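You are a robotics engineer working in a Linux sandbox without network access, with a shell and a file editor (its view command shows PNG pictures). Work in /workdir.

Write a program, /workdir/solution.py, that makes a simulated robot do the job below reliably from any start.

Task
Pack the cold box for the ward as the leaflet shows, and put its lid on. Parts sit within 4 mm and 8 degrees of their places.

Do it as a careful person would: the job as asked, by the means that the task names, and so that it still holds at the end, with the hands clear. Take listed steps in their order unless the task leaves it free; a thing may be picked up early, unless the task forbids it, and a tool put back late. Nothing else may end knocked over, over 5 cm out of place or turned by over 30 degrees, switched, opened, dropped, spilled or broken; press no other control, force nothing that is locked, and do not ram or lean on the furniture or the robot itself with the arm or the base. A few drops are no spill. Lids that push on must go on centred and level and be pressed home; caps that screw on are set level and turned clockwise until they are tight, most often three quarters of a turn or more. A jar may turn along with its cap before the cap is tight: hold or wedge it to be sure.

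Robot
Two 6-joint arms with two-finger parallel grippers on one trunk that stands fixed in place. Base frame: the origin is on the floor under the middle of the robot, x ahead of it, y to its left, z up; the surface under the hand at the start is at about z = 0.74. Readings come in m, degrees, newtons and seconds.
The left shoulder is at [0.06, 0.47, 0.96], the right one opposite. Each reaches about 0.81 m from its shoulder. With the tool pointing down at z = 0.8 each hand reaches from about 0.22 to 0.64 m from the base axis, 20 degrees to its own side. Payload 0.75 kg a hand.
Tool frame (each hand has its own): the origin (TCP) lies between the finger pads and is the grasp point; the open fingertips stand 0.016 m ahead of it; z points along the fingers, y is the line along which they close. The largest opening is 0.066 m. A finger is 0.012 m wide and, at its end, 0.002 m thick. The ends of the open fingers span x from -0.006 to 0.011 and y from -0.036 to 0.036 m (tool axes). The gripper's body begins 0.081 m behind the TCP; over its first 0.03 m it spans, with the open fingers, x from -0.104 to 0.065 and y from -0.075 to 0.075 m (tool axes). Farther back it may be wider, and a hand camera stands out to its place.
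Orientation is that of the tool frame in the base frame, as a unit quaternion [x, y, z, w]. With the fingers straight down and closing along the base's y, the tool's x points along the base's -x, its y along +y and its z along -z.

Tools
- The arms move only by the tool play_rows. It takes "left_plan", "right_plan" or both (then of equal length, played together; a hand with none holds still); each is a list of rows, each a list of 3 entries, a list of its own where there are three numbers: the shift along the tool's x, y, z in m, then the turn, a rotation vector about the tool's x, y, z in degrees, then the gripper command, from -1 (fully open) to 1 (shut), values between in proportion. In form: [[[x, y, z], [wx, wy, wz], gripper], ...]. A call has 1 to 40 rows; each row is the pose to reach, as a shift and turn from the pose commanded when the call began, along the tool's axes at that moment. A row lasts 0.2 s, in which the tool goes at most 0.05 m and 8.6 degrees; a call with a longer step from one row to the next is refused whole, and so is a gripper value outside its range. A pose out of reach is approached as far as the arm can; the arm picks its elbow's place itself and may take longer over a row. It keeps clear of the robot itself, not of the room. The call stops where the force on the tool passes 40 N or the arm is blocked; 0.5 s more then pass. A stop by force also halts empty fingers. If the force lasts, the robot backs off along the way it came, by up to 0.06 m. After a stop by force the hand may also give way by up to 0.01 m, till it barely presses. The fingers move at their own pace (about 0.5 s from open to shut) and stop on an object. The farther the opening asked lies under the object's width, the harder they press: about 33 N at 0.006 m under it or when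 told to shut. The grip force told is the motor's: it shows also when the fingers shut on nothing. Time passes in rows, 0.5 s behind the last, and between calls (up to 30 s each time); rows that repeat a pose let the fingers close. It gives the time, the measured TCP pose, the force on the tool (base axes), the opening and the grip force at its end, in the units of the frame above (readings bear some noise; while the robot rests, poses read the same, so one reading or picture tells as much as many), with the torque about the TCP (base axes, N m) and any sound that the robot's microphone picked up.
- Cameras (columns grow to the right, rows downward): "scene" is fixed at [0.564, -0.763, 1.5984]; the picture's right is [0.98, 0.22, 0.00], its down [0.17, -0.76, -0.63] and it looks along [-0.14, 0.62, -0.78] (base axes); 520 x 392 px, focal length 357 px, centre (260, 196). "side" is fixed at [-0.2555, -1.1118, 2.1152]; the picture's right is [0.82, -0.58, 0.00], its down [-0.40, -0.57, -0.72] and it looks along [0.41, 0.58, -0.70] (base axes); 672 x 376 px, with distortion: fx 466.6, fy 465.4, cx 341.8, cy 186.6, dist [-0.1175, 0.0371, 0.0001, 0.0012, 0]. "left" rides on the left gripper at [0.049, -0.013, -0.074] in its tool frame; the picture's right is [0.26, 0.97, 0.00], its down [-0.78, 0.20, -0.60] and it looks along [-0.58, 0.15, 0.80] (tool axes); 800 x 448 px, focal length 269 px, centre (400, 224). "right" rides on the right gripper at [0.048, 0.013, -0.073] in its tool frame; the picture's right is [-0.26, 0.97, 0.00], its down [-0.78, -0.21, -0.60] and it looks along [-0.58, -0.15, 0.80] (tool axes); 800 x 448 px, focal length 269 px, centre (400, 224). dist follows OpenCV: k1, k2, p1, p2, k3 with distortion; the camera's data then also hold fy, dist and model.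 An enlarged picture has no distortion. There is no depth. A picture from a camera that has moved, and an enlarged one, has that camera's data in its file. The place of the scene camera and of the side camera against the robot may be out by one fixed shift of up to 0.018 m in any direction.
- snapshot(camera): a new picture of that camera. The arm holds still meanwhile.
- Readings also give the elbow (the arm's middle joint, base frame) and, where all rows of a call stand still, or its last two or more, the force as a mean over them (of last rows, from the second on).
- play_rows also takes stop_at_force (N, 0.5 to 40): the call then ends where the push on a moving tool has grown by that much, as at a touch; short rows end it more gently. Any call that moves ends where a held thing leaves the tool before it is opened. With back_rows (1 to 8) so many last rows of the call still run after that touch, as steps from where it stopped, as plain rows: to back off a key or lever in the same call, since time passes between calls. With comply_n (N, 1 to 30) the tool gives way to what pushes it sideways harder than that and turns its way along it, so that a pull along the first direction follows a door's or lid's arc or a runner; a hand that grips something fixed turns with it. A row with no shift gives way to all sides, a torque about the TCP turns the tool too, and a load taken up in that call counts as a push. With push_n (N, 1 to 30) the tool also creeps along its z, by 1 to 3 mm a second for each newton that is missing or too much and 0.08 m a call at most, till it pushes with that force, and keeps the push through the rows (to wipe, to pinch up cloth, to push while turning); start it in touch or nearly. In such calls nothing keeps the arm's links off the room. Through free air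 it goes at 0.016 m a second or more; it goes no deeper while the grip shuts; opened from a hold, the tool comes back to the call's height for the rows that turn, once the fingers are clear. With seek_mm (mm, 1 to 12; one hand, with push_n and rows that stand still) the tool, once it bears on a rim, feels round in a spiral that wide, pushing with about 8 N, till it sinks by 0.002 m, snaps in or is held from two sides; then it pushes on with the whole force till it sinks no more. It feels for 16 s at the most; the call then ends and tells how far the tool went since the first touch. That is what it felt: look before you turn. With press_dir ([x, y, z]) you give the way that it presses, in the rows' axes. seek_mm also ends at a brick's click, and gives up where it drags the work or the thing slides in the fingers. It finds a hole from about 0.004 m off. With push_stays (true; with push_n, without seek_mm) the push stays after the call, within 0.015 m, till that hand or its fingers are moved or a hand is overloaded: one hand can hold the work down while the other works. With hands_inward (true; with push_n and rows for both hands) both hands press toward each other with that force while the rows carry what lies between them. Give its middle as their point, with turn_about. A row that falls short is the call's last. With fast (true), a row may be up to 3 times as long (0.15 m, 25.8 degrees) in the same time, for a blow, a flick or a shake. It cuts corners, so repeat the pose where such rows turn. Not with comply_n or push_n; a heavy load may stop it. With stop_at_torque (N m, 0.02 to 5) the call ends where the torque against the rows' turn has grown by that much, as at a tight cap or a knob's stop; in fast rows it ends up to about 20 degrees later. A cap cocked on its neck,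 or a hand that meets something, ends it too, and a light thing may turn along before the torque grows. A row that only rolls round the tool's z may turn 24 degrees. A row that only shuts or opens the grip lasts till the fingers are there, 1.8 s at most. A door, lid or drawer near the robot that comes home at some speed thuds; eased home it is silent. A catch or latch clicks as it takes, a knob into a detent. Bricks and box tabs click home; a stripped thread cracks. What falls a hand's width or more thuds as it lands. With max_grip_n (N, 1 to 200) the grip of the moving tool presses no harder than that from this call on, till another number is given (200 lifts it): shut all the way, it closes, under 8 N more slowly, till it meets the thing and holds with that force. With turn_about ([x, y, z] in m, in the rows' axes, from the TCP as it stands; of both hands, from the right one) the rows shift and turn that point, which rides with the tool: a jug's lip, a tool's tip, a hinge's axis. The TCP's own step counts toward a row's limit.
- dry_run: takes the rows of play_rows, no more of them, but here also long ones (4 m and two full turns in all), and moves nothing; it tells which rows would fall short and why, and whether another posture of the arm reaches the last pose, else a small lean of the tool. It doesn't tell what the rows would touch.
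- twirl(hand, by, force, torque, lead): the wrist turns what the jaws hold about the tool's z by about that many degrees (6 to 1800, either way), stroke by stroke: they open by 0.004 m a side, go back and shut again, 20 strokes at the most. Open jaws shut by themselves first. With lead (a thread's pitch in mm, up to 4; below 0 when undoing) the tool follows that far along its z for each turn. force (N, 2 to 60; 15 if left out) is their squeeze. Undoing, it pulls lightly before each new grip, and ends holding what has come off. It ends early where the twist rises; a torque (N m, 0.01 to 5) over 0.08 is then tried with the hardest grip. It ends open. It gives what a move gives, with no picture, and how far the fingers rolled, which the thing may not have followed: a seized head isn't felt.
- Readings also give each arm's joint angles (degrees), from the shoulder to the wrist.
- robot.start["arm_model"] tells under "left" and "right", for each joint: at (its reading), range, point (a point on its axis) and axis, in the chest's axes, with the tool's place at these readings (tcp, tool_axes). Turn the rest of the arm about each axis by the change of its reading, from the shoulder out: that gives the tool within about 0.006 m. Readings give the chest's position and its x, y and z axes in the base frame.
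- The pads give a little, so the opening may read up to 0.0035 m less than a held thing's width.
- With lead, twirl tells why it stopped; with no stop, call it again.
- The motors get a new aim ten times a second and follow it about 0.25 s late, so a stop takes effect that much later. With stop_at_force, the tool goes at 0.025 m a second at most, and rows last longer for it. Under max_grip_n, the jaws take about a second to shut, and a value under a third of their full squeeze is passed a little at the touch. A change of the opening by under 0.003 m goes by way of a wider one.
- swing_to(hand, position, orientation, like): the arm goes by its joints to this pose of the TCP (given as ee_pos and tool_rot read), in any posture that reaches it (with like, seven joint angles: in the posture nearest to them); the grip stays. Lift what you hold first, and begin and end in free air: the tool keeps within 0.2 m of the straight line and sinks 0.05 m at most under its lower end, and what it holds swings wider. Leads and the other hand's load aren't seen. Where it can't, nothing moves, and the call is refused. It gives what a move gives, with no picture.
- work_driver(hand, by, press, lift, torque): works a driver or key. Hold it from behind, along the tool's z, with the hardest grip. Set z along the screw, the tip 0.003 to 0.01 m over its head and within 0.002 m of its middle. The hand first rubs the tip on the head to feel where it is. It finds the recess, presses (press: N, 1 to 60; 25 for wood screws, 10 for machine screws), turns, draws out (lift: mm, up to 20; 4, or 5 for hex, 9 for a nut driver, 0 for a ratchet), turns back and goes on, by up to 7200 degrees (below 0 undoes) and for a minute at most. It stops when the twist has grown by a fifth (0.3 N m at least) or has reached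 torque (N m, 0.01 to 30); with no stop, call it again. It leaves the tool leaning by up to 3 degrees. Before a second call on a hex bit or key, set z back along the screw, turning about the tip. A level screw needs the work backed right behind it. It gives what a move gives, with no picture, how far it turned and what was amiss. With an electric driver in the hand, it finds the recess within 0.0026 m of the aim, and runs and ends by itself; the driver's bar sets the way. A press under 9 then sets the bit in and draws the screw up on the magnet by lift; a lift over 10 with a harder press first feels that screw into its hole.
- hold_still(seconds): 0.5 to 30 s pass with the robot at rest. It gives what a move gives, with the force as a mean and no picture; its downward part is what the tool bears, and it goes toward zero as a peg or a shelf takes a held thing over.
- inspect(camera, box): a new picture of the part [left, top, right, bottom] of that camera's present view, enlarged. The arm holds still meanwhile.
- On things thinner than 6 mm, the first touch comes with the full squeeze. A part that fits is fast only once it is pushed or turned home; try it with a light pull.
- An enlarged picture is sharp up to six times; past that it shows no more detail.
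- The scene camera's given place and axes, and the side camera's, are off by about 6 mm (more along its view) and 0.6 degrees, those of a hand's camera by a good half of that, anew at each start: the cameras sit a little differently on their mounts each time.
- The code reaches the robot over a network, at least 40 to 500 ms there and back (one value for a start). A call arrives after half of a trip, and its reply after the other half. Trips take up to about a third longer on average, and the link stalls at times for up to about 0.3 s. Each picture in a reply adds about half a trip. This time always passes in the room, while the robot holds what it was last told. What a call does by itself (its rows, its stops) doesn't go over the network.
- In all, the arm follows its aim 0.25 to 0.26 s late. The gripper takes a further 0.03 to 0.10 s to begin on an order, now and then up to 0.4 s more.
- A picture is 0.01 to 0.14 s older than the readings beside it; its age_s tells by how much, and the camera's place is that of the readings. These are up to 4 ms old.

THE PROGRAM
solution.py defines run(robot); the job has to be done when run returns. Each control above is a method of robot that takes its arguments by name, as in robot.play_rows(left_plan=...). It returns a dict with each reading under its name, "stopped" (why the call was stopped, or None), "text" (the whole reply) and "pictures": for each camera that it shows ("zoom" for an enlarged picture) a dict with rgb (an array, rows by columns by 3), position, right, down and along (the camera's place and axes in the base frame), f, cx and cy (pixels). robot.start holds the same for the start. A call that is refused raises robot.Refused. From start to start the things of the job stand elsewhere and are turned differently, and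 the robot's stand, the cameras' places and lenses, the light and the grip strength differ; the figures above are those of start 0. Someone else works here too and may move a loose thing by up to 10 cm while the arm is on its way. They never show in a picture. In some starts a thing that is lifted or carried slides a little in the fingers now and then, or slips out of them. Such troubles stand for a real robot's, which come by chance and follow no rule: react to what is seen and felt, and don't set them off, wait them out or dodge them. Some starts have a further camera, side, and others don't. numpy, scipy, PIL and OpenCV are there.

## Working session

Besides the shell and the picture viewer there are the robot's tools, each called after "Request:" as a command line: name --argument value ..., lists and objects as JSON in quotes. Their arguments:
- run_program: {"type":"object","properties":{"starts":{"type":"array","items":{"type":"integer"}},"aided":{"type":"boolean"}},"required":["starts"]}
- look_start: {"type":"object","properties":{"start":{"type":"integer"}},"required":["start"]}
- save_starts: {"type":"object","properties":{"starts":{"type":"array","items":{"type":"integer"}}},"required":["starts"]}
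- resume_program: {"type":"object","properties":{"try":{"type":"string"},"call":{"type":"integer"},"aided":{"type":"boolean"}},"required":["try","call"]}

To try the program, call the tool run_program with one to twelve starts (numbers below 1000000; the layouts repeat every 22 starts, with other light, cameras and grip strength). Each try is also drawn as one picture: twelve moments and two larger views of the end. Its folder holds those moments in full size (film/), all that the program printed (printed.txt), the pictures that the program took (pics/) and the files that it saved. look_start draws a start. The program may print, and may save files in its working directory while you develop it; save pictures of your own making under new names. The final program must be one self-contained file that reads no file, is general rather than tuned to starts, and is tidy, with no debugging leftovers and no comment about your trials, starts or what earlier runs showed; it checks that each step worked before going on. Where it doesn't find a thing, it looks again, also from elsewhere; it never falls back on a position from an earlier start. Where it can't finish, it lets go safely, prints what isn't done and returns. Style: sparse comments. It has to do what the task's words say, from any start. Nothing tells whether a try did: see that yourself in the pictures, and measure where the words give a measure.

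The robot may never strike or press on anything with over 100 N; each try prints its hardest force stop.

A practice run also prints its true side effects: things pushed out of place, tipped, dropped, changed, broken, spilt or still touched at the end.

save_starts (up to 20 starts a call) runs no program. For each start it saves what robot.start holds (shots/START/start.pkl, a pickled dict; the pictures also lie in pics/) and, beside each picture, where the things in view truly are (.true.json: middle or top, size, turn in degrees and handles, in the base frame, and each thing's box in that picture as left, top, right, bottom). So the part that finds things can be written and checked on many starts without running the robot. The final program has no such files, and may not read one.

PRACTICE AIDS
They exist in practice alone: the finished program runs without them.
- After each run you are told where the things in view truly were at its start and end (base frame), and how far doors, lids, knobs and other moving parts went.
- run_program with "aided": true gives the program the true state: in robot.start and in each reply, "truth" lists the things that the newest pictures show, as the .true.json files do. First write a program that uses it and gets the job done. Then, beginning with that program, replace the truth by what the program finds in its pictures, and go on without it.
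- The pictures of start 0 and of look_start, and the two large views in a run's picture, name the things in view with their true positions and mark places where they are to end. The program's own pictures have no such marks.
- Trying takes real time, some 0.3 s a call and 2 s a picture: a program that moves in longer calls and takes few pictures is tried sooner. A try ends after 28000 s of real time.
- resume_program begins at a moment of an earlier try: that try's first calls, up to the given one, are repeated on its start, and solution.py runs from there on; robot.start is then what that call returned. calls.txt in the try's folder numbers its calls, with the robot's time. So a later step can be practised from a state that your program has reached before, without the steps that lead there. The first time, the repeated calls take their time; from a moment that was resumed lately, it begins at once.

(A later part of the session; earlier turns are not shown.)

Request:
run_program --starts '[126,137,105,132,133,134,136,140,141,145,150,151]' --aided true

```text
start 126: the program ran to its end; ended at 467 s after 224 calls; force stops 0; side effects: none; picture: runs/021_start126/film.png
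truly, at the start (base frame, m): cold box middle [0.545, 0.021, 0.79], turned 1.0 degrees; vial insert middle [0.639, 0.347, 0.781], turned -108.0 degrees; insulin vial middle [0.376, 0.224, 0.769], turned 30.0 degrees; insulin vial middle [0.727, 0.152, 0.755], turned 93.0 degrees; insulin vial middle [0.45, -0.096, 0.769], turned -131.0 degrees; temperature logger middle [0.408, 0.338, 0.77], turned 15.0 degrees; cool pack middle [0.555, -0.325, 0.783], turned -90.0 degrees; cool pack middle [0.416, -0.4, 0.75], turned -174.0 degrees; cold box lid middle [0.58, -0.219, 0.769], turned 0.0 degrees; cold dose board middle [0.576, 0.23, 0.749], turned -92.0 degrees; cool pack board middle [0.575, -0.275, 0.743], turned -90.0 degrees
truly, at the end (base frame, m): cold box middle [0.333, 0.004, 0.79], turned 15.0 degrees; vial insert middle [0.334, 0.005, 0.792], turned 16.0 degrees; insulin vial middle [0.297, 0.027, 0.793], turned 10.0 degrees; insulin vial middle [0.808, 0.17, 0.755], turned 127.0 degrees; insulin vial middle [0.313, -0.032, 0.793], turned -140.0 degrees; temperature logger middle [0.408, 0.338, 0.77], turned 15.0 degrees; cool pack middle [0.258, -0.014, 0.793], turned -165.0 degrees; cool pack middle [0.409, 0.023, 0.793], turned 15.0 degrees; cold box lid middle [0.58, -0.219, 0.769], turned 0.0 degrees; cool pack board middle [0.575, -0.275, 0.743], turned -90.0 degrees
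Stopped: a vial was not found. Not in place: vial, logger, lid.
calls 224 t 467 cpu 62

start 137: the program ran to its end; ended at 427 s after 223 calls; force stops 17, the hardest at 40 N; side effects: cold insert is still touched; picture: runs/021_start137/film.png
truly, at the start (base frame, m): cold box middle [0.575, 0.1, 0.79], turned -95.0 degrees; vial insert middle [0.642, 0.45, 0.781], turned 32.0 degrees; insulin vial middle [0.422, 0.382, 0.755], turned 88.0 degrees; insulin vial middle [0.433, 0.49, 0.769], turned -143.0 degrees; insulin vial middle [0.432, 0.115, 0.769], turned 126.0 degrees; temperature logger middle [0.446, 0.028, 0.77], turned 154.0 degrees; cool pack middle [0.634, -0.302, 0.783], turned 2.0 degrees; cool pack middle [0.54, -0.379, 0.777], turned -49.0 degrees; cold box lid middle [0.58, -0.119, 0.769], turned 0.0 degrees; cool pack board middle [0.575, -0.175, 0.743], turned -90.0 degrees; cold dose board middle [0.579, 0.336, 0.749], turned -88.0 degrees
truly, at the end (base frame, m): cold box middle [0.312, 0.002, 0.79], turned -95.0 degrees; vial insert middle [0.338, 0.5, 1.001], turned -91.0 degrees; insulin vial middle [0.422, 0.382, 0.755], turned 88.0 degrees; insulin vial middle [0.433, 0.49, 0.769], turned -143.0 degrees; insulin vial middle [0.411, 0.276, 0.769], turned 126.0 degrees; temperature logger middle [0.348, 0.279, 0.77], turned 59.0 degrees; cool pack middle [0.318, 0.082, 0.793], turned 85.0 degrees; cool pack middle [0.305, -0.076, 0.793], turned 85.0 degrees; cold box lid middle [0.58, -0.119, 0.769], turned 0.0 degrees; cold dose board middle [0.579, 0.336, 0.749], turned -88.0 degrees
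Stopped: there is no room to put the vial insert down. Not in place: vial insert, vial, vial, vial, logger, lid.
calls 223 t 427 cpu 56

start 105: the program ran to its end; ended at 461 s after 276 calls; force stops 0; side effects: none; picture: runs/021_start105/film.png
truly, at the start (base frame, m): cold box middle [0.525, 0.024, 0.79], turned -168.0 degrees; vial insert middle [0.506, 0.423, 0.781], turned -127.0 degrees; insulin vial middle [0.315, 0.217, 0.769], turned 19.0 degrees; insulin vial middle [0.546, 0.321, 0.775], turned -54.0 degrees; insulin vial middle [0.593, 0.222, 0.775], turned -59.0 degrees; temperature logger middle [0.409, 0.209, 0.746], turned 108.0 degrees; cool pack middle [0.505, -0.275, 0.783], turned -90.0 degrees; cool pack middle [0.552, -0.407, 0.78], turned 28.0 degrees; cold box lid middle [0.53, -0.169, 0.769], turned 0.0 degrees; cold dose board middle [0.535, 0.305, 0.749], turned -78.0 degrees; cool pack board middle [0.525, -0.225, 0.743], turned -90.0 degrees
truly, at the end (base frame, m): cold box middle [0.339, 0.011, 0.79], turned -165.0 degrees; vial insert middle [0.34, 0.011, 0.792], turned -165.0 degrees; insulin vial middle [0.377, -0.011, 0.793], turned -77.0 degrees; insulin vial middle [0.361, 0.047, 0.793], turned -105.0 degrees; insulin vial middle [0.32, -0.027, 0.793], turned -98.0 degrees; temperature logger middle [0.304, 0.032, 0.794], turned 15.0 degrees; cool pack middle [0.415, 0.032, 0.793], turned -164.0 degrees; cool pack middle [0.264, -0.009, 0.793], turned 15.0 degrees; cold box lid middle [0.339, 0.01, 0.855], turned 15.0 degrees; cold dose board middle [0.535, 0.305, 0.749], turned -78.0 degrees; cool pack board middle [0.525, -0.225, 0.743], turned -90.0 degrees
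The cold box is packed and closed.
calls 276 t 461 cpu 35

start 132: the program ran to its end; ended at 471 s after 251 calls; force stops 0; side effects: none; picture: runs/021_start132/film.png
truly, at the start (base frame, m): cold box middle [0.468, -0.058, 0.79], turned -177.0 degrees; vial insert middle [0.568, 0.215, 0.782], turned -90.0 degrees; insulin vial middle [0.43, 0.161, 0.775], turned 93.0 degrees; insulin vial middle [0.555, 0.117, 0.775], turned 173.0 degrees; insulin vial middle [0.624, 0.361, 0.769], turned -68.0 degrees; temperature logger middle [0.545, 0.071, 0.77], turned 64.0 degrees; cool pack middle [0.505, -0.375, 0.783], turned -90.0 degrees; cool pack middle [0.505, -0.532, 0.777], turned 80.0 degrees; cold box lid middle [0.53, -0.269, 0.769], turned 0.0 degrees; cold dose board middle [0.525, 0.185, 0.749], turned -90.0 degrees; cool pack board middle [0.525, -0.325, 0.743], turned -90.0 degrees
truly, at the end (base frame, m): cold box middle [0.344, -0.04, 0.79], turned -166.0 degrees; vial insert middle [0.345, -0.04, 0.792], turned -166.0 degrees; insulin vial middle [0.094, 0.17, 0.061], turned -86.0 degrees; insulin vial middle [0.324, -0.076, 0.793], turned 138.0 degrees; insulin vial middle [0.368, -0.004, 0.793], turned -136.0 degrees; temperature logger middle [0.545, 0.071, 0.77], turned 64.0 degrees; cool pack middle [0.269, -0.058, 0.793], turned -166.0 degrees; cool pack middle [0.42, -0.02, 0.793], turned -166.0 degrees; cold box lid middle [0.53, -0.269, 0.769], turned 0.0 degrees; cool pack board middle [0.525, -0.325, 0.743], turned -90.0 degrees
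Stopped: a vial was not found. Not in place: vial, logger, lid.
calls 251 t 471 cpu 56

start 133: the program ran to its end; ended at 373 s after 234 calls; force stops 0; side effects: none; picture: runs/021_start133/film.png
truly, at the start (base frame, m): cold box middle [0.485, -0.086, 0.79], turned -173.0 degrees; vial insert middle [0.568, 0.215, 0.782], turned -90.0 degrees; insulin vial middle [0.614, 0.417, 0.769], turned 5.0 degrees; insulin vial middle [0.549, 0.069, 0.769], turned -83.0 degrees; insulin vial middle [0.364, 0.257, 0.769], turned 137.0 degrees; temperature logger middle [0.468, 0.061, 0.77], turned -69.0 degrees; cool pack middle [0.536, -0.551, 0.777], turned -49.0 degrees; cool pack middle [0.344, -0.282, 0.777], turned 165.0 degrees; cold box lid middle [0.53, -0.269, 0.769], turned 0.0 degrees; cold dose board middle [0.525, 0.185, 0.749], turned -90.0 degrees; cool pack board middle [0.525, -0.325, 0.743], turned -90.0 degrees
truly, at the end (base frame, m): cold box middle [0.342, -0.005, 0.79], turned -144.0 degrees; vial insert middle [0.343, -0.005, 0.792], turned -144.0 degrees; insulin vial middle [0.35, 0.036, 0.793], turned -59.0 degrees; insulin vial middle [0.337, -0.046, 0.793], turned -116.0 degrees; insulin vial middle [0.385, -0.012, 0.793], turned -161.0 degrees; temperature logger middle [0.301, 0.002, 0.794], turned -144.0 degrees; cool pack middle [0.278, -0.05, 0.793], turned 37.0 degrees; cool pack middle [0.404, 0.042, 0.793], turned 36.0 degrees; cold box lid middle [0.343, -0.005, 0.855], turned 36.0 degrees; cool pack board middle [0.525, -0.325, 0.743], turned -90.0 degrees
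The cold box is packed and closed.
calls 234 t 373 cpu 30

start 134: the program ran to its end; ended at 554 s after 300 calls; force stops 0; side effects: none; picture: runs/021_start134/film.png
truly, at the start (base frame, m): cold box middle [0.529, 0.055, 0.79], turned -89.0 degrees; vial insert middle [0.592, 0.326, 0.782], turned -9.0 degrees; insulin vial middle [0.335, 0.384, 0.769], turned 129.0 degrees; insulin vial middle [0.609, 0.202, 0.775], turned -49.0 degrees; insulin vial middle [0.376, -0.02, 0.769], turned -83.0 degrees; temperature logger middle [0.405, 0.04, 0.77], turned 38.0 degrees; cool pack middle [0.489, -0.43, 0.777], turned 126.0 degrees; cool pack middle [0.588, -0.352, 0.783], turned -7.0 degrees; cold box lid middle [0.53, -0.169, 0.769], turned 0.0 degrees; cool pack board middle [0.525, -0.225, 0.743], turned -90.0 degrees; cold dose board middle [0.525, 0.285, 0.749], turned -90.0 degrees
truly, at the end (base frame, m): cold box middle [0.307, 0.005, 0.79], turned -101.0 degrees; vial insert middle [0.308, 0.003, 0.792], turned -102.0 degrees; insulin vial middle [0.284, 0.039, 0.793], turned 119.0 degrees; insulin vial middle [0.344, 0.025, 0.793], turned -21.0 degrees; insulin vial middle [0.332, -0.031, 0.793], turned 32.0 degrees; temperature logger middle [0.272, -0.02, 0.794], turned 79.0 degrees; cool pack middle [0.292, -0.071, 0.793], turned -102.0 degrees; cool pack middle [0.323, 0.083, 0.793], turned 79.0 degrees; cold box lid middle [0.307, 0.006, 0.855], turned 79.0 degrees; cold dose board middle [0.525, 0.285, 0.749], turned -90.0 degrees; cool pack board middle [0.525, -0.225, 0.743], turned -90.0 degrees
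The cold box is packed and closed.
calls 300 t 554 cpu 61

start 136: the program ran to its end; ended at 516 s after 265 calls; force stops 0; side effects: none; picture: runs/021_start136/film.png
truly, at the start (base frame, m): cold box middle [0.587, 0.051, 0.79], turned -176.0 degrees; vial insert middle [0.652, 0.267, 0.782], turned 85.0 degrees; insulin vial middle [0.459, 0.184, 0.769], turned -62.0 degrees; insulin vial middle [0.423, 0.433, 0.769], turned -125.0 degrees; insulin vial middle [0.394, 0.268, 0.769], turned 139.0 degrees; temperature logger middle [0.445, -0.014, 0.77], turned -16.0 degrees; cool pack middle [0.631, -0.235, 0.783], turned 166.0 degrees; cool pack middle [0.601, -0.429, 0.777], turned 75.0 degrees; cold box lid middle [0.464, -0.158, 0.769], turned 171.0 degrees; cold dose board middle [0.589, 0.308, 0.749], turned -91.0 degrees; cool pack board middle [0.559, -0.233, 0.743], turned -90.0 degrees
truly, at the end (base frame, m): cold box middle [0.338, 0.046, 0.79], turned -162.0 degrees; vial insert middle [0.338, 0.046, 0.792], turned -162.0 degrees; insulin vial middle [0.319, 0.007, 0.793], turned -33.0 degrees; insulin vial middle [0.377, 0.026, 0.793], turned -108.0 degrees; insulin vial middle [0.356, 0.084, 0.793], turned 100.0 degrees; temperature logger middle [0.3, 0.066, 0.794], turned -162.0 degrees; cool pack middle [0.413, 0.073, 0.793], turned -162.0 degrees; cool pack middle [0.264, 0.024, 0.793], turned 18.0 degrees; cold box lid middle [0.339, 0.045, 0.855], turned -162.0 degrees; cold dose board middle [0.589, 0.308, 0.749], turned -91.0 degrees; cool pack board middle [0.559, -0.233, 0.743], turned -90.0 degrees
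The cold box is packed and closed.
calls 265 t 516 cpu 63

start 140: the program ran to its end; ended at 509 s after 314 calls; force stops 0; side effects: none; picture: runs/021_start140/film.png
truly, at the start (base frame, m): cold box middle [0.487, 0.003, 0.79], turned 87.0 degrees; vial insert middle [0.568, 0.265, 0.782], turned -90.0 degrees; insulin vial middle [0.476, 0.387, 0.769], turned -140.0 degrees; insulin vial middle [0.604, 0.114, 0.769], turned 18.0 degrees; insulin vial middle [0.64, 0.406, 0.769], turned -139.0 degrees; temperature logger middle [0.425, 0.385, 0.77], turned 14.0 degrees; cool pack middle [0.369, -0.14, 0.777], turned -176.0 degrees; cool pack middle [0.384, -0.458, 0.777], turned -21.0 degrees; cold box lid middle [0.53, -0.219, 0.769], turned 0.0 degrees; cool pack board middle [0.525, -0.275, 0.743], turned -90.0 degrees; cold dose board middle [0.525, 0.235, 0.749], turned -90.0 degrees
truly, at the end (base frame, m): cold box middle [0.313, 0.006, 0.79], turned 91.0 degrees; vial insert middle [0.315, 0.005, 0.792], turned 91.0 degrees; insulin vial middle [0.284, 0.033, 0.793], turned -129.0 degrees; insulin vial middle [0.346, -0.026, 0.793], turned 17.0 degrees; insulin vial middle [0.286, -0.026, 0.793], turned -143.0 degrees; temperature logger middle [0.344, 0.036, 0.794], turned 91.0 degrees; cool pack middle [0.314, -0.072, 0.793], turned -89.0 degrees; cool pack middle [0.31, 0.083, 0.793], turned -89.0 degrees; cold box lid middle [0.312, 0.006, 0.855], turned 91.0 degrees; cool pack board middle [0.525, -0.275, 0.743], turned -90.0 degrees; cold dose board middle [0.525, 0.235, 0.749], turned -90.0 degrees
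The cold box is packed and closed.
calls 314 t 508 cpu 66

start 141: the program ran to its end; ended at 407 s after 234 calls; force stops 0; side effects: none; picture: runs/021_start141/film.png
truly, at the start (base frame, m): cold box middle [0.556, 0.021, 0.79], turned -179.0 degrees; vial insert middle [0.673, 0.35, 0.781], turned -45.0 degrees; insulin vial middle [0.552, 0.391, 0.769], turned 14.0 degrees; insulin vial middle [0.483, 0.17, 0.769], turned -60.0 degrees; insulin vial middle [0.563, 0.167, 0.775], turned -70.0 degrees; temperature logger middle [0.422, 0.205, 0.77], turned -13.0 degrees; cool pack middle [0.636, -0.525, 0.777], turned -174.0 degrees; cool pack middle [0.446, -0.181, 0.777], turned -136.0 degrees; cold box lid middle [0.651, -0.264, 0.769], turned -85.0 degrees
truly, at the end (base frame, m): cold box middle [0.359, 0.002, 0.79], turned -150.0 degrees; vial insert middle [0.359, 0.001, 0.792], turned -150.0 degrees; insulin vial middle [0.349, -0.039, 0.793], turned -52.0 degrees; insulin vial middle [0.371, 0.041, 0.793], turned -101.0 degrees; insulin vial middle [0.401, -0.011, 0.793], turned -89.0 degrees; temperature logger middle [0.319, 0.011, 0.794], turned 30.0 degrees; cool pack middle [0.428, 0.04, 0.793], turned -150.0 degrees; cool pack middle [0.292, -0.037, 0.793], turned -150.0 degrees; cold box lid middle [0.359, 0.002, 0.855], turned -150.0 degrees; cool pack board middle [0.618, -0.284, 0.743], turned -89.0 degrees
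The cold box is packed and closed.
calls 234 t 407 cpu 33

start 145: the program ran to its end; ended at 491 s after 293 calls; force stops 0; side effects: none; picture: runs/021_start145/film.png
truly, at the start (base frame, m): cold box middle [0.525, 0.05, 0.79], turned -90.0 degrees; vial insert middle [0.593, 0.36, 0.782], turned 36.0 degrees; insulin vial middle [0.348, 0.304, 0.769], turned -174.0 degrees; insulin vial middle [0.373, 0.102, 0.769], turned 173.0 degrees; insulin vial middle [0.625, 0.197, 0.775], turned -165.0 degrees; temperature logger middle [0.38, 0.043, 0.77], turned -15.0 degrees; cool pack middle [0.461, -0.313, 0.783], turned 123.0 degrees; cool pack middle [0.56, -0.397, 0.777], turned 79.0 degrees; cold box lid middle [0.53, -0.169, 0.769], turned 0.0 degrees; cool pack board middle [0.525, -0.225, 0.743], turned -90.0 degrees; cold dose board middle [0.528, 0.287, 0.749], turned -98.0 degrees
truly, at the end (base frame, m): cold box middle [0.306, 0.012, 0.79], turned -89.0 degrees; vial insert middle [0.305, 0.011, 0.792], turned -89.0 degrees; insulin vial middle [0.334, 0.042, 0.793], turned 43.0 degrees; insulin vial middle [0.274, 0.039, 0.793], turned -145.0 degrees; insulin vial middle [0.335, -0.018, 0.793], turned -170.0 degrees; temperature logger middle [0.275, -0.019, 0.794], turned 91.0 degrees; cool pack middle [0.302, 0.091, 0.793], turned -88.0 degrees; cool pack middle [0.311, -0.065, 0.793], turned 91.0 degrees; cold box lid middle [0.306, 0.012, 0.855], turned 91.0 degrees; cold dose board middle [0.528, 0.287, 0.749], turned -98.0 degrees; cool pack board middle [0.525, -0.225, 0.743], turned -90.0 degrees
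The cold box is packed and closed.
calls 293 t 491 cpu 62

start 150: the program ran to its end; ended at 398 s after 254 calls; force stops 0; side effects: none; picture: runs/021_start150/film.png
truly, at the start (base frame, m): cold box middle [0.525, 0.05, 0.79], turned -90.0 degrees; vial insert middle [0.605, 0.385, 0.782], turned -4.0 degrees; insulin vial middle [0.387, 0.385, 0.769], turned 121.0 degrees; insulin vial middle [0.587, 0.196, 0.775], turned -28.0 degrees; insulin vial middle [0.364, 0.287, 0.769], turned 9.0 degrees; temperature logger middle [0.386, -0.068, 0.77], turned -103.0 degrees; cool pack middle [0.59, -0.506, 0.777], turned 54.0 degrees; cool pack middle [0.474, -0.293, 0.783], turned 86.0 degrees; cold box lid middle [0.53, -0.169, 0.769], turned 0.0 degrees; cool pack board middle [0.525, -0.225, 0.743], turned -90.0 degrees; cold dose board middle [0.525, 0.285, 0.749], turned -90.0 degrees
truly, at the end (base frame, m): cold box middle [0.307, 0.011, 0.79], turned -88.0 degrees; vial insert middle [0.306, 0.012, 0.792], turned -88.0 degrees; insulin vial middle [0.334, 0.044, 0.793], turned 141.0 degrees; insulin vial middle [0.338, -0.017, 0.793], turned -15.0 degrees; insulin vial middle [0.275, 0.04, 0.793], turned 35.0 degrees; temperature logger middle [0.277, -0.018, 0.794], turned -88.0 degrees; cool pack middle [0.302, 0.09, 0.793], turned 92.0 degrees; cool pack middle [0.31, -0.067, 0.793], turned 92.0 degrees; cold box lid middle [0.307, 0.012, 0.855], turned 92.0 degrees; cold dose board middle [0.525, 0.285, 0.749], turned -90.0 degrees; cool pack board middle [0.525, -0.225, 0.743], turned -90.0 degrees
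The cold box is packed and closed.
calls 254 t 398 cpu 38

start 151: the program ran to its end; ended at 562 s after 299 calls; force stops 0; side effects: none; picture: runs/021_start151/film.png
truly, at the start (base frame, m): cold box middle [0.575, 0.0, 0.79], turned -90.0 degrees; vial insert middle [0.646, 0.315, 0.782], turned -96.0 degrees; insulin vial middle [0.367, 0.233, 0.769], turned -57.0 degrees; insulin vial middle [0.434, 0.074, 0.769], turned -54.0 degrees; insulin vial middle [0.656, 0.155, 0.775], turned -74.0 degrees; temperature logger middle [0.422, 0.265, 0.77], turned 165.0 degrees; cool pack middle [0.388, -0.099, 0.777], turned 175.0 degrees; cool pack middle [0.589, -0.477, 0.777], turned -33.0 degrees; cold box lid middle [0.58, -0.219, 0.769], turned 0.0 degrees; cold dose board middle [0.576, 0.238, 0.749], turned -84.0 degrees; cool pack board middle [0.575, -0.275, 0.743], turned -90.0 degrees
truly, at the end (base frame, m): cold box middle [0.305, -0.002, 0.79], turned -106.0 degrees; vial insert middle [0.305, -0.002, 0.792], turned -107.0 degrees; insulin vial middle [0.341, 0.018, 0.793], turned 126.0 degrees; insulin vial middle [0.285, 0.036, 0.793], turned -93.0 degrees; insulin vial middle [0.325, -0.041, 0.793], turned -97.0 degrees; temperature logger middle [0.267, -0.021, 0.794], turned -107.0 degrees; cool pack middle [0.284, -0.078, 0.793], turned -106.0 degrees; cool pack middle [0.327, 0.074, 0.793], turned 74.0 degrees; cold box lid middle [0.304, -0.002, 0.855], turned 74.0 degrees; cool pack board middle [0.575, -0.275, 0.743], turned -90.0 degrees; cold dose board middle [0.576, 0.238, 0.749], turned -84.0 degrees
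The cold box is packed and closed.
calls 299 t 561 cpu 87
```

```bash
cd /workdir && ls runs | tail -15 && cat src/a_geom.py src/d_arm.py
```

```text
020_start126
020_start137
020_start148
021_start105
021_start126
021_start132
021_start133
021_start134
021_start136
021_start137
021_start140
021_start141
021_start145
021_start150
021_start151
"""Packs the cold box as its leaflet shows: cool packs, insert, vials, logger, lid."""
import contextlib
import functools
import itertools

import cv2
import numpy as np
from scipy.spatial import ConvexHull
from scipy.spatial.transform import Rotation

TABLE = 0.74
UP = np.array([0.0, 0.0, 1.0])
norm = np.linalg.norm


# ---------------------------------------------------------------- geometry

def pose(p=(0, 0, 0), R=None):
    T = np.eye(4)
    T[:3, 3] = p
    if R is not None:
        T[:3, :3] = R
    return T


def rot(axis, deg):
    c, s = np.cos(np.radians(deg)), np.sin(np.radians(deg))
    i, j = {"x": (1, 2), "y": (2, 0), "z": (0, 1)}[axis]
    T = np.zeros(np.shape(deg) + (4, 4)) + np.eye(4)
    T[..., i, i] = T[..., j, j] = c
    T[..., j, i], T[..., i, j] = s, -s
    return T


def at(x, y, z, yaw=0.0):
    return pose((x, y, z)) @ rot("z", yaw)


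def inv(T):
    return pose(-T[:3, :3].T @ T[:3, 3], T[:3, :3].T)


def xf(T, P):
    if T.ndim > 2:
        return np.asarray(P) @ T[..., :3, :3].swapaxes(-1, -2) + T[..., None, :3, 3]
    return np.asarray(P) @ T[:3, :3].T + T[:3, 3]


def expm(w):
    return cv2.Rodrigues(np.asarray(w, float))[0]


def logm(R):
    return Rotation.from_matrix(R).as_rotvec()


def shifted(T, d):
    T = T.copy()
    T[..., :3, 3] += d
    return T


def raised(T, dz):
    return shifted(T, np.multiply.outer(dz, UP))


def backed(T, d):
    return shifted(T, -d * T[..., :3, 2])


def blend(A, B, t):
    return pose(A[:3, 3] + t * (B[:3, 3] - A[:3, 3]), expm(t * logm(B[:3, :3] @ A[:3, :3].T)) @ A[:3, :3])


def gap(A, B):
    """Distance in m and angle in degrees between two poses."""
    return norm(A[:3, 3] - B[:3, 3]), np.degrees(norm(logm(A[:3, :3] @ B[:3, :3].T)))


def yaw_of(T):
    return np.degrees(np.arctan2(T[1, 0] - T[0, 1], T[0, 0] + T[1, 1]))


def tilt_of(T):
    return np.degrees(np.arccos(np.clip(T[..., 2, 2], -1, 1)))


def wrap(deg):
    return (deg + 180) % 360 - 180


def unit(v):
    return v / np.maximum(norm(v, axis=-1, keepdims=True), 1e-12)


def turned(T, point, a, b):
    """A pose turned about one of its own points, so that its direction a comes to lie along b."""
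    a = T[:3, :3] @ a
    R = expm(unit(np.cross(a, b)) * np.arccos(np.clip(a @ b, -1, 1))) @ T[:3, :3]
    return pose(xf(T, point) - R @ point, R)


def turned_over(T, length):
    """A part's frame with its ends exchanged and, if it lies, the same side up."""
    return T @ pose((0, 0, length)) @ rot("x" if abs(T[2, 0]) > abs(T[2, 1]) else "y", 180)


def ring(r, z, n=40, x=0.0, y=0.0):
    a = np.arange(n) * 2 * np.pi / n
    return np.stack([x + r * np.cos(a), y + r * np.sin(a), np.full(n, z)], 1)


def rounded(hx, hy, r, z, x=0.0, y=0.0, n=5):
    out = []
    for k, (sx, sy) in enumerate([(1, 1), (-1, 1), (-1, -1), (1, -1)]):
        a = np.radians(90 * k + np.linspace(0, 90, n))
        out.append(np.stack([x + sx * (hx - r) + r * np.cos(a), y + sy * (hy - r) + r * np.sin(a), np.full(n, z)], 1))
    return np.vstack(out)


def subdivided(P, step=0.02):
    """A closed curve with further points on its long sides, and the side that each point lies on."""
    sides = np.roll(P, -1, 0) - P
    pieces = 1 + (norm(sides, axis=1) / step).astype(int)
    k = np.repeat(np.arange(len(P)), pieces)
    return P[k] + ((np.arange(len(k)) - (np.cumsum(pieces) - pieces)[k]) / pieces[k])[:, None] * sides[k], k


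def corners(lo, hi):
    return np.array(list(itertools.product(*zip(lo, hi))), float)


def filleted(hx, hy, z0, z1, r, fillet):
    layers = []
    for a in np.radians([0, 30, 60, 90]):
        inset, rise = fillet * (1 - np.sin(a)), fillet * (1 - np.cos(a))
        layers += [rounded(hx - inset, hy - inset, max(r - inset, 1e-5), z) for z in (z0 + rise, z1 - rise)]
    return np.vstack(layers)


def planes(P):
    """Half-spaces n.x + d <= 0 of the convex hull of the points."""
    return np.unique(ConvexHull(P).equations.round(6), axis=0)


def prism(hx, hy, z0, z1, r=0.0, x=0.0, y=0.0, n=5):
    return np.vstack([rounded(hx, hy, max(r, 1e-5), z, x, y, n) for z in (z0, z1)])


def drum(r, z0, z1):
    return np.vstack([ring(r, z0), ring(r, z1)])


def lattice(C, counts):
    """Points on the faces of a solid with eight corners."""
    t = np.stack(np.meshgrid(*[np.linspace(0, 1, n) for n in counts], indexing="ij"), -1).reshape(-1, 3)
    t = t[((t == 0) | (t == 1)).any(1)]
    return np.where(corners((0, 0, 0), (1, 1, 1)) > 0, t[:, None], 1 - t[:, None]).prod(2) @ C


def distance(P, slabs):
    """Signed distance from points to upright slabs (hx, hy, z0, z1, corner radius, x, y)."""
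    hx, hy, z0, z1, r, x, y = slabs.T
    dx, dy = np.abs(P[:, :1] - x) - hx + r, np.abs(P[:, 1:2] - y) - hy + r
    dz = np.maximum(z0 - P[:, 2:], P[:, 2:] - z1)
    flat = np.hypot(np.maximum(dx, 0), np.maximum(dy, 0)) + np.minimum(np.maximum(dx, dy), 0) - r
    return (np.hypot(np.maximum(flat, 0), np.maximum(dz, 0)) + np.minimum(np.maximum(flat, dz), 0)).min(1)


def moved(T, solids, grow=0.0):
    M = inv(T)
    return [S @ M - [0, 0, 0, grow] for S in solids]


def hidden(eye, P, solids, skip=0.0015):
    """Whether the sight line from the eye to each point passes through a solid."""
    out = np.zeros(len(P), bool)
    D = P - eye
    end = 1 - skip / norm(D, axis=1)
    for S in solids:
        a, b = S[:, :3] @ eye + S[:, 3], D @ S[:, :3].T
        t = -a / np.where(np.abs(b) < 1e-12, 1e-12, b)
        enter = np.maximum(np.where(b < 0, t, 0).max(1), 0)
        leave = np.minimum(np.where(b >= 0, t, 1).min(1), end)
        out |= enter < leave
    return out


# ---------------------------------------------------------------- the arms

UPPER, FOREARM, HAND = np.array([0.06, 0.0, 0.3]), 0.3, 0.1998
BEND = np.degrees(np.arctan2(UPPER[0], UPPER[2]))
JOINTS = "zyyzyz"
LONGEST = 0.602
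PLATE = (0.157, 0.82)

# What may differ between the read and the true arm: joint zeros, give under load, and the hand's seat.
DOUBTS = np.array([0.7, 1.0, 1.0, 3.0, 3.0, 3.0] + [1.0, 1.0, 1.5, 1.5] + [0.004] * 3 + [0.008] * 3)

# How far a held part may have slid and swung, where the search for it begins, and the trust in what it finds.
LOAD_DOUBTS = [(0.0008, 0.5, 0.004, [0], 1.0), (0.002, 1.5, 0.007, [0], 0.9), (0.008, 10, 0.014, [0, -12, 12, -27, 27], 0.7)]


class Stuck(Exception):
    pass


class Slipped(Exception):
    pass


def links(shoulder, q):
    """Frames behind each joint, and the tool's."""
    T, out = pose(shoulder), []
    for i, step in enumerate([(0, 0, 0), UPPER, (0, 0, 0), (0, 0, FOREARM), (0, 0, 0), (0, 0, HAND)]):
        T = T @ rot(JOINTS[i], q[..., i])
        out.append(T)
        T = T @ pose(step)
    return out + [T]


def joints(shoulder, T):
    """Joint angles for tool poses, drawn in where they lie too far out, and how far that is."""
    w = T[..., :3, 3] - HAND * T[..., :3, 2] - shoulder
    r, z, a = np.hypot(w[..., 0], w[..., 1]), w[..., 2], norm(UPPER)
    short = np.maximum(r - np.sqrt(np.maximum(LONGEST ** 2 - z * z, 0.01)), 0)
    r = r - short
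    e = np.arccos(np.clip((r * r + z * z - a * a - FOREARM ** 2) / (2 * a * FOREARM), -1, 1))
    lean = np.arctan2(r, z) - np.arctan2(FOREARM * np.sin(e), a + FOREARM * np.cos(e))
    turn, lean, e = np.degrees([np.arctan2(w[..., 1], w[..., 0]), lean, e])
    M = rot("y", -lean - e) @ rot("z", -turn) @ T
    wrist = np.degrees([np.arctan2(M[..., 1, 2], M[..., 0, 2]), np.arccos(np.clip(M[..., 2, 2], -1, 1)),
                        np.arctan2(M[..., 2, 1], -M[..., 2, 0])])
    return np.stack([turn, lean - BEND, e + BEND, *wrist], -1), short


def strain(q, short):
    """How awkward postures are; infinite where they will not do."""
    lean, elbow, roll, pitch, spin = q[..., 1], q[..., 2], np.abs(q[..., 3]), q[..., 4], np.abs(q[..., 5])
    cost = ((np.maximum(55 - elbow, 0) / 18) ** 2 + (np.maximum(42 - pitch, 0) / 14) ** 2 + (roll / 70) ** 2
            + (spin / 200) ** 2 + (np.maximum(spin - 145, 0) / 15) ** 2 + (np.maximum(pitch - 105, 0) / 10) ** 2
            + (np.maximum(lean - 60, 0) / 4) ** 2 + (np.maximum(40 - elbow, 0) / 6) ** 2)
    fine = ((short == 0) & (np.abs(q[..., 0]) < 115) & (lean < 74) & (elbow < 141) & (roll < 130)
            & (pitch > 14) & (pitch < 120) & (spin < 166))
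    return np.where(fine, cost, np.inf)


def off_plate(T):
    """How far the hand keeps from the front and top of the robot's own base plate."""
    return norm(np.maximum(xf(T, HAND_CORNERS)[..., ::2] - PLATE, 0), axis=-1).min(-1)


def loads(q):
    """Gravity's lever on shoulder, elbow, forearm and wrist, about 1 at the most."""
    s1, s2 = np.sin(np.radians(q[..., 1] + BEND)), np.sin(np.radians(q[..., 1] + q[..., 2]))
    c2, (_, _, _, s3, s4, _), (_, _, _, c3, c4, _) = (np.cos(np.radians(q[..., 1] + q[..., 2])),
                                                     np.moveaxis(np.sin(np.radians(q)), -1, 0), np.moveaxis(np.cos(np.radians(q)), -1, 0))
    out = s2 * c4 + c2 * c3 * s4
    return np.stack([0.62 * s1 + 0.42 * s2 + 0.07 * out, 0.9 * s2 + 0.15 * out, -s2 * s3 * s4, s2 * c3 * c4 + c2 * s4], -1)


def ease(n):
    t = np.arange(1, n + 1) / n
    return t * t * (3 - 2 * t)


class Arm:
    def __init__(self, robot, side):
        start = robot.start
        self.robot, self.side, self.sign = robot, side, 1 if side == "left" else -1
        self.shoulder = np.add(start["chest position"], start["arm_model"][side]["point"][1])
        self.errors = np.zeros(len(DOUBTS))
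        self.held = self.hold = self.hold_seen = self.pinch = None
        self.read(start)
        self.aperture = self.opening
        self.given_mount = inv(self.nominal(self.q)) @ camera_pose(start["pictures"][side])
        self.mount = self.given_mount
        self.lens = View(start["pictures"][side])
        self.home = self.solve(self.station(0.34, 0.5, 1.02, -90, -10))[0]
        self.play = np.zeros(6)
        self.aim = self.nominal(self.order(self.q, self.play))

    def nominal(self, q):
        return links(self.shoulder, q)[-1]

    def station(self, x, y, z, yaw, pitch):
        """A tool pose given for the left arm, mirrored for the right."""
        return at(x, y * self.sign, z, yaw * self.sign) @ DOWN @ rot("y", -pitch)

    def body(self, q=None):
        """Centres of balls of about 0.03 m that fill the forearm and the hand."""
        frames = links(self.shoulder, self.q if q is None else q)
        forearm = [(0, 0, z) for z in np.arange(0, FOREARM + 0.01, 0.05)]
        return np.concatenate([xf(frames[2], forearm), xf(frames[-1], HAND_BALLS)], -2)

    def read(self, reply):
        T = pose(reply[self.side + "_ee_pos"], Rotation.from_quat(reply[self.side + "_tool_rot"]).as_matrix())
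        self.settle(T)
        self.opening = reply[self.side + "_grip_width"]

    def settle(self, T):
        q, short = joints(self.shoulder, T)
        self.q, self.overreach = q, T[:3, 3] - self.nominal(q)[:3, 3]

    def flex(self, q):
        out = self.errors[:6] + 0 * q
        out[..., 1:5] += self.errors[6:10] * loads(q)
        return out

    @property
    def seat(self):
        return pose(self.errors[10:13], expm(self.errors[13:16]))

    def true(self, q):
        return self.nominal(q + self.flex(q)) @ self.seat

    @property
    def tool(self):
        return shifted(self.true(self.q), self.overreach)

    def solve(self, T):
        """Joint readings at which the tool truly has these poses, and by how much they are out of reach."""
        bent, short = joints(self.shoulder, T @ inv(self.seat))
        return bent - self.flex(bent - self.flex(bent)), short

    def strain(self, T):
        room = off_plate(T)
        return np.where(room < 0.032, np.inf, strain(*self.solve(T)) + (np.maximum(0.055 - room, 0) / 0.015) ** 2)

    def friction(self, q):
        """Sag and dead band of each joint, in degrees."""
        load = loads(q)[..., :1]
        return load * [0, 1.45, 0, 0, 0, 0] + [0, 0, 0.45, 0, 0, 0], load * [0, 0.9, 0, 0, 0, 0] + [0.19, 0, 0.29, 0.05, 0.04, 0.13]

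    def order(self, q, play):
        sag, band = self.friction(q)
        return q - sag + band * play

    def send(self, poses, **options):
        D = inv(self.aim) @ np.array(poses)
        turns = Rotation.from_matrix(D[:, :3, :3]).as_rotvec(degrees=True)
        grip = float(np.clip(1 - self.aperture / 0.033, -1, 1))
        rows = [[d[:3, 3].tolist(), w.tolist(), grip] for d, w in zip(D, turns)]
        reply = self.robot.play_rows(**{self.side + "_plan": rows}, **options)
        self.read(reply)
        self.aim = poses[-1]
        if reply["stopped"] or options:
            self.forget_aim()
        if self.held is not None and self.aperture == 0 and (self.opening < 0.005 or reply[self.side + "_finger_force"] < 3):
            raise Slipped
        return reply

    def forget_aim(self):
        self.play = np.zeros(6)
        self.aim = self.nominal(self.order(self.q, self.play))

    def follow(self, path, touching=False):
        """Goes through these joint readings, leading each joint by its dead band. False if stopped on the way."""
        before, last, play, poses = self.q, self.q, self.play, [self.aim]
        for q in path:
            play = np.clip(play + (q - last) / 0.08, -1, 1)
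            T, last, A = self.nominal(self.order(q, play)), q, poses[-1]
            n = int(max(np.divide(gap(A, T), (0.048, 8.3)))) + 1
            poses += [blend(A, T, (k + 1) / n) for k in range(n)]
        poses = poses[1:]
        while poses:
            n = next((k for k, T in enumerate(poses[:40]) if gap(T, self.aim)[1] > 170), 40)
            if self.send(poses[:n])["stopped"]:
                return False
            poses = poses[n:]
        self.play = play
        if not touching:
            sag, band = self.friction(self.q)
            left = np.clip((self.order(last, play) - self.q + sag) / band, -1, 1)
            self.play = np.where(((self.q - before) * play > 0.3) & (np.abs(play) == 1), play, left)
            self.aim = self.nominal(self.order(self.q, self.play))
        return True

    def line(self, goal, step=0.012, touching=False, lead=1.0):
        """A straight line of the true tool, at about this many m a row; all but the height is done after a share lead of it."""
        start = self.tool
        t = ease(int(max(np.divide(gap(start, goal), (step, 250 * step)))) + 2)
        poses = np.array([blend(start, goal, min(s / lead, 1)) for s in t])
        poses[:, 2, 3] = start[2, 3] + t * (goal[2, 3] - start[2, 3])
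        return self.trace(poses, touching)

    def trace(self, poses, touching=False):
        return self.follow(np.unwrap(np.vstack([self.q, self.solve(poses)[0]]), period=360, axis=0)[1:], touching)

    def relax(self):
        """Takes the command back to where the arm has come to rest, so that it no longer presses."""
        A, B = self.aim, self.nominal(self.order(self.q, 0))
        n = int(max(np.divide(gap(A, B), (0.01, 4)))) + 1
        self.send([blend(A, B, t) for t in ease(n)])
        self.forget_aim()

    def press(self, force, seconds, **options):
        down = inv(self.nominal(self.q))[:3, :3] @ -UP
        return self.send([self.aim] * int(5 * seconds), push_n=force, press_dir=down.tolist(), **options)

    def reach(self, goal, within=0.001, step=0.012, tries=3, point=(0, 0, 0)):
        """Like line, with corrections till a point on the tool is where it should be."""
        for _ in range(tries):
            if not self.line(goal, step):
                return False
            if norm((xf(self.tool, point) - xf(goal, point)) * [1, 1, 0.5]) < within:
                break
        return True

    def swing(self, stations):
        """Goes by the joints through these postures."""
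        Q = np.vstack([self.q, stations])
        fine = np.vstack([a + np.linspace(0, 1, 12, endpoint=False)[:, None] * (b - a) for a, b in zip(Q, Q[1:])] + [Q[-1]])
        T = self.nominal(fine)
        steps = [max(np.divide(gap(A, B), (0.042, 7.6))) for A, B in zip(T, T[1:])]
        run = np.concatenate([[0], np.cumsum(np.maximum(steps, np.abs(np.diff(fine, axis=0)).max(1) / 12) + 1e-9)])
        n = int(run[-1]) + 4
        speed = np.cumsum(np.minimum(np.minimum(np.arange(1, n + 1) / 2, (np.arange(n, 0, -1) / 4) ** 1.5), 1))
        return self.follow(np.stack([np.interp(speed / speed[-1] * run[-1], run, x) for x in fine.T], 1))

    def grip(self, aperture):
        self.aperture = float(np.clip(aperture, 0, 0.066))
        self.send([self.aim] * 3)

    def solids(self, grow=0.0):
        return moved(self.tool, finger_solids(self.opening) + [planes(C) for C in BODY], grow)

    def picture(self):
        pic = self.robot.snapshot(camera=self.side)["pictures"][self.side]
        self.settle(camera_pose(pic) @ inv(self.given_mount))
        view = View(pic, self.tool @ self.mount)
        view.arm, view.q, view.opening = self, self.q, self.opening
        self.place(view)
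        return view

    def would_see(self, q, points, solids):
        self.lens.q, self.lens.opening = q, self.opening
        self.place(self.lens)
        load = [] if self.held is None else moved(self.true(q) @ self.hold, self.held.kind.solids, 0.004)
        return self.lens.sees(points, solids + load)

    def place(self, view):
        """Sets a picture's pose by the present calibration."""
        T = self.true(view.q)
        view.T, view.blockers = T @ self.mount, moved(T, finger_solids(view.opening), 0.002)

    def see_load(self, view, others):
        """Measures how the held part sits in the hand; False if the picture does not show it there."""
        kind, tool = self.held.kind, self.true(view.q)
        T = tool @ self.hold
        pinch, axes = xf(T, self.pinch), np.array([np.cross(tool[:3, 1], T[:3, 2]), tool[:3, 1], T[:3, 2]])
        lever = np.kron(np.eye(2), axes)
        lever[:3, 3:] = np.cross(pinch - xf(T, kind.centre), axes)
        best, most = None, 0
        for slide, swing, doubt, starts, trust in LOAD_DOUBTS[not self.hold_seen:]:
            doubts = [slide, 0.0006, slide, *np.radians([0.8, swing, 2 * swing if kind.round else 0.8])]
            info = lever.T @ np.diag(1 / np.square(doubts)) @ lever
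            for angle in starts:
                swung = pose(pinch, expm(np.radians(angle) * axes[1])) @ pose(-pinch) @ T
                F = fit([view], kind, swung, info, others, doubt)
                pierced = distance(xf(inv(F.T) @ tool, hand_points(view.opening + 0.004)), kind.slabs).min() < -0.003
                if best is None or trust * F.merit > most and not pierced:
                    best, most = F, trust * F.merit
            if best.share > 0.8 or best.total < 20:
                break
        if DEBUG: DEBUG("load", self, view, best)
        if best.good(0.6, 15) or best.good(0.45, 100):
            self.hold, self.hold_seen = inv(tool) @ best.T, True
            return True
        return best.total < 20

    def find_fingers(self, views):
        """Corrects the camera's mount by where its pictures show the fingertips."""
        seen = [View({"rgb": v.rgb, "f": v.f, "cx": v.c[0] + 0.5, "cy": v.c[1] + 0.5}, self.given_mount) for v in views]
        tips, info = fingertips(views[0].opening), spread(0.006, 0.006, 0.2, 0.2)
        for far in (0.008, 0.015):
            guesses = [fit(seen[:2], tips, pose(d), info, doubt=0.005, prior=np.eye(4))
                       for d in itertools.product((-far, 0, far), (-far, 0, far), (-0.6 * far, 0.6 * far))]
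            F = fit(seen, tips, max(guesses, key=lambda F: F.merit).T, info, doubt=0.002, prior=np.eye(4))
            if DEBUG: DEBUG("fingers", F.count, F.share, F.T[:3, 3])
            if F.good(0.5, 40):
                self.mount = inv(F.T) @ self.given_mount
            if F.good(0.7, 40):
                return


class Calibration:
    """Learns the arms' errors from pictures of the box, which stands level on the table."""

    def __init__(self, arms):
        self.arms, self.places, self.sightings = arms, [], []
        self.box_moved()

    def box_moved(self):
        self.fresh = True

    @property
    def box(self):
        x, y, yaw = self.places[-1]
        return at(x, y, TABLE, np.degrees(yaw))

    def add(self, view, F):
        if self.fresh:
            self.places.append(np.array([*F.T[:2, 3], np.radians(yaw_of(F.T))]))
            self.fresh = False
        k = len(self.places) - 1
        if any(s[0] is view.arm and s[2] == k and np.abs(s[1] - view.q).max() < 7 for s in self.sightings):
            return
        lever = np.eye(6)
        lever[:3, 3:] = np.cross(np.eye(3), view.eye - xf(F.T, BOX.centre)).T
        doubt = lever @ np.linalg.inv(F.info + spread(1, 1, 90, 90)) @ lever.T + np.linalg.inv(spread(0.0012, 0.0012, 0.3, 0.3))
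        turn = 180 * (abs(wrap(yaw_of(F.T) - np.degrees(self.places[k][2]))) > 90)
        self.sightings.append((view.arm, view.q, k, rot("z", turn) @ inv(F.T) @ view.T, np.linalg.inv(np.linalg.cholesky(doubt))))
        self.solve()

    def solve(self):
        m = len(DOUBTS)
        weights = np.concatenate([1 / DOUBTS ** 2] * 2 + [np.full(3 * len(self.places), 1e-3)])
        for step in range(4):
            H = np.diag(weights)
            g = -weights * np.concatenate([a.errors for a in self.arms] + [np.zeros(3 * len(self.places))])
            for arm, q, k, camera, whiten in self.sightings:
                frames = np.array(links(arm.shoulder, q + arm.flex(q)))
                tool, (x, y, yaw) = frames[-1] @ arm.seat, self.places[k]
                model, seen = tool @ arm.mount, at(x, y, TABLE, np.degrees(yaw)) @ camera
                p, R = model[:3, 3], tool[:3, :3].T
                axes = np.array([T[:3, "xyz".index(a)] for T, a in zip(frames, JOINTS)])
                own = np.radians(np.hstack([np.cross(axes, p - frames[:6, :3, 3]), axes]))
                own = np.vstack([own, own[1:5] * loads(q)[:, None], np.hstack([R, 0 * R]), np.hstack([np.cross(R, p - tool[:3, 3]), R])])
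                J, i = np.zeros((6, len(H))), m * self.arms.index(arm)
                J[:, i:i + m] = own.T
                J[:, 2 * m + 3 * k:2 * m + 3 * k + 3] = -np.array([[1, 0, 0, 0, 0, 0], [0, 1, 0, 0, 0, 0], [y - p[1], p[0] - x, 0, 0, 0, 1]]).T
                J, r = whiten @ J, whiten @ np.concatenate([seen[:3, 3] - p, logm(seen[:3, :3] @ model[:3, :3].T)])
                w = 1 / (1 + r @ r / 20) if step else 1.0
                H, g = H + w * J.T @ J, g + w * J.T @ r
            d = np.linalg.solve(H, g)
            for i, arm in enumerate(self.arms):
                arm.errors = arm.errors + d[m * i:m * i + m]
            self.places = list(np.array(self.places) + d[2 * m:].reshape(-1, 3))
```

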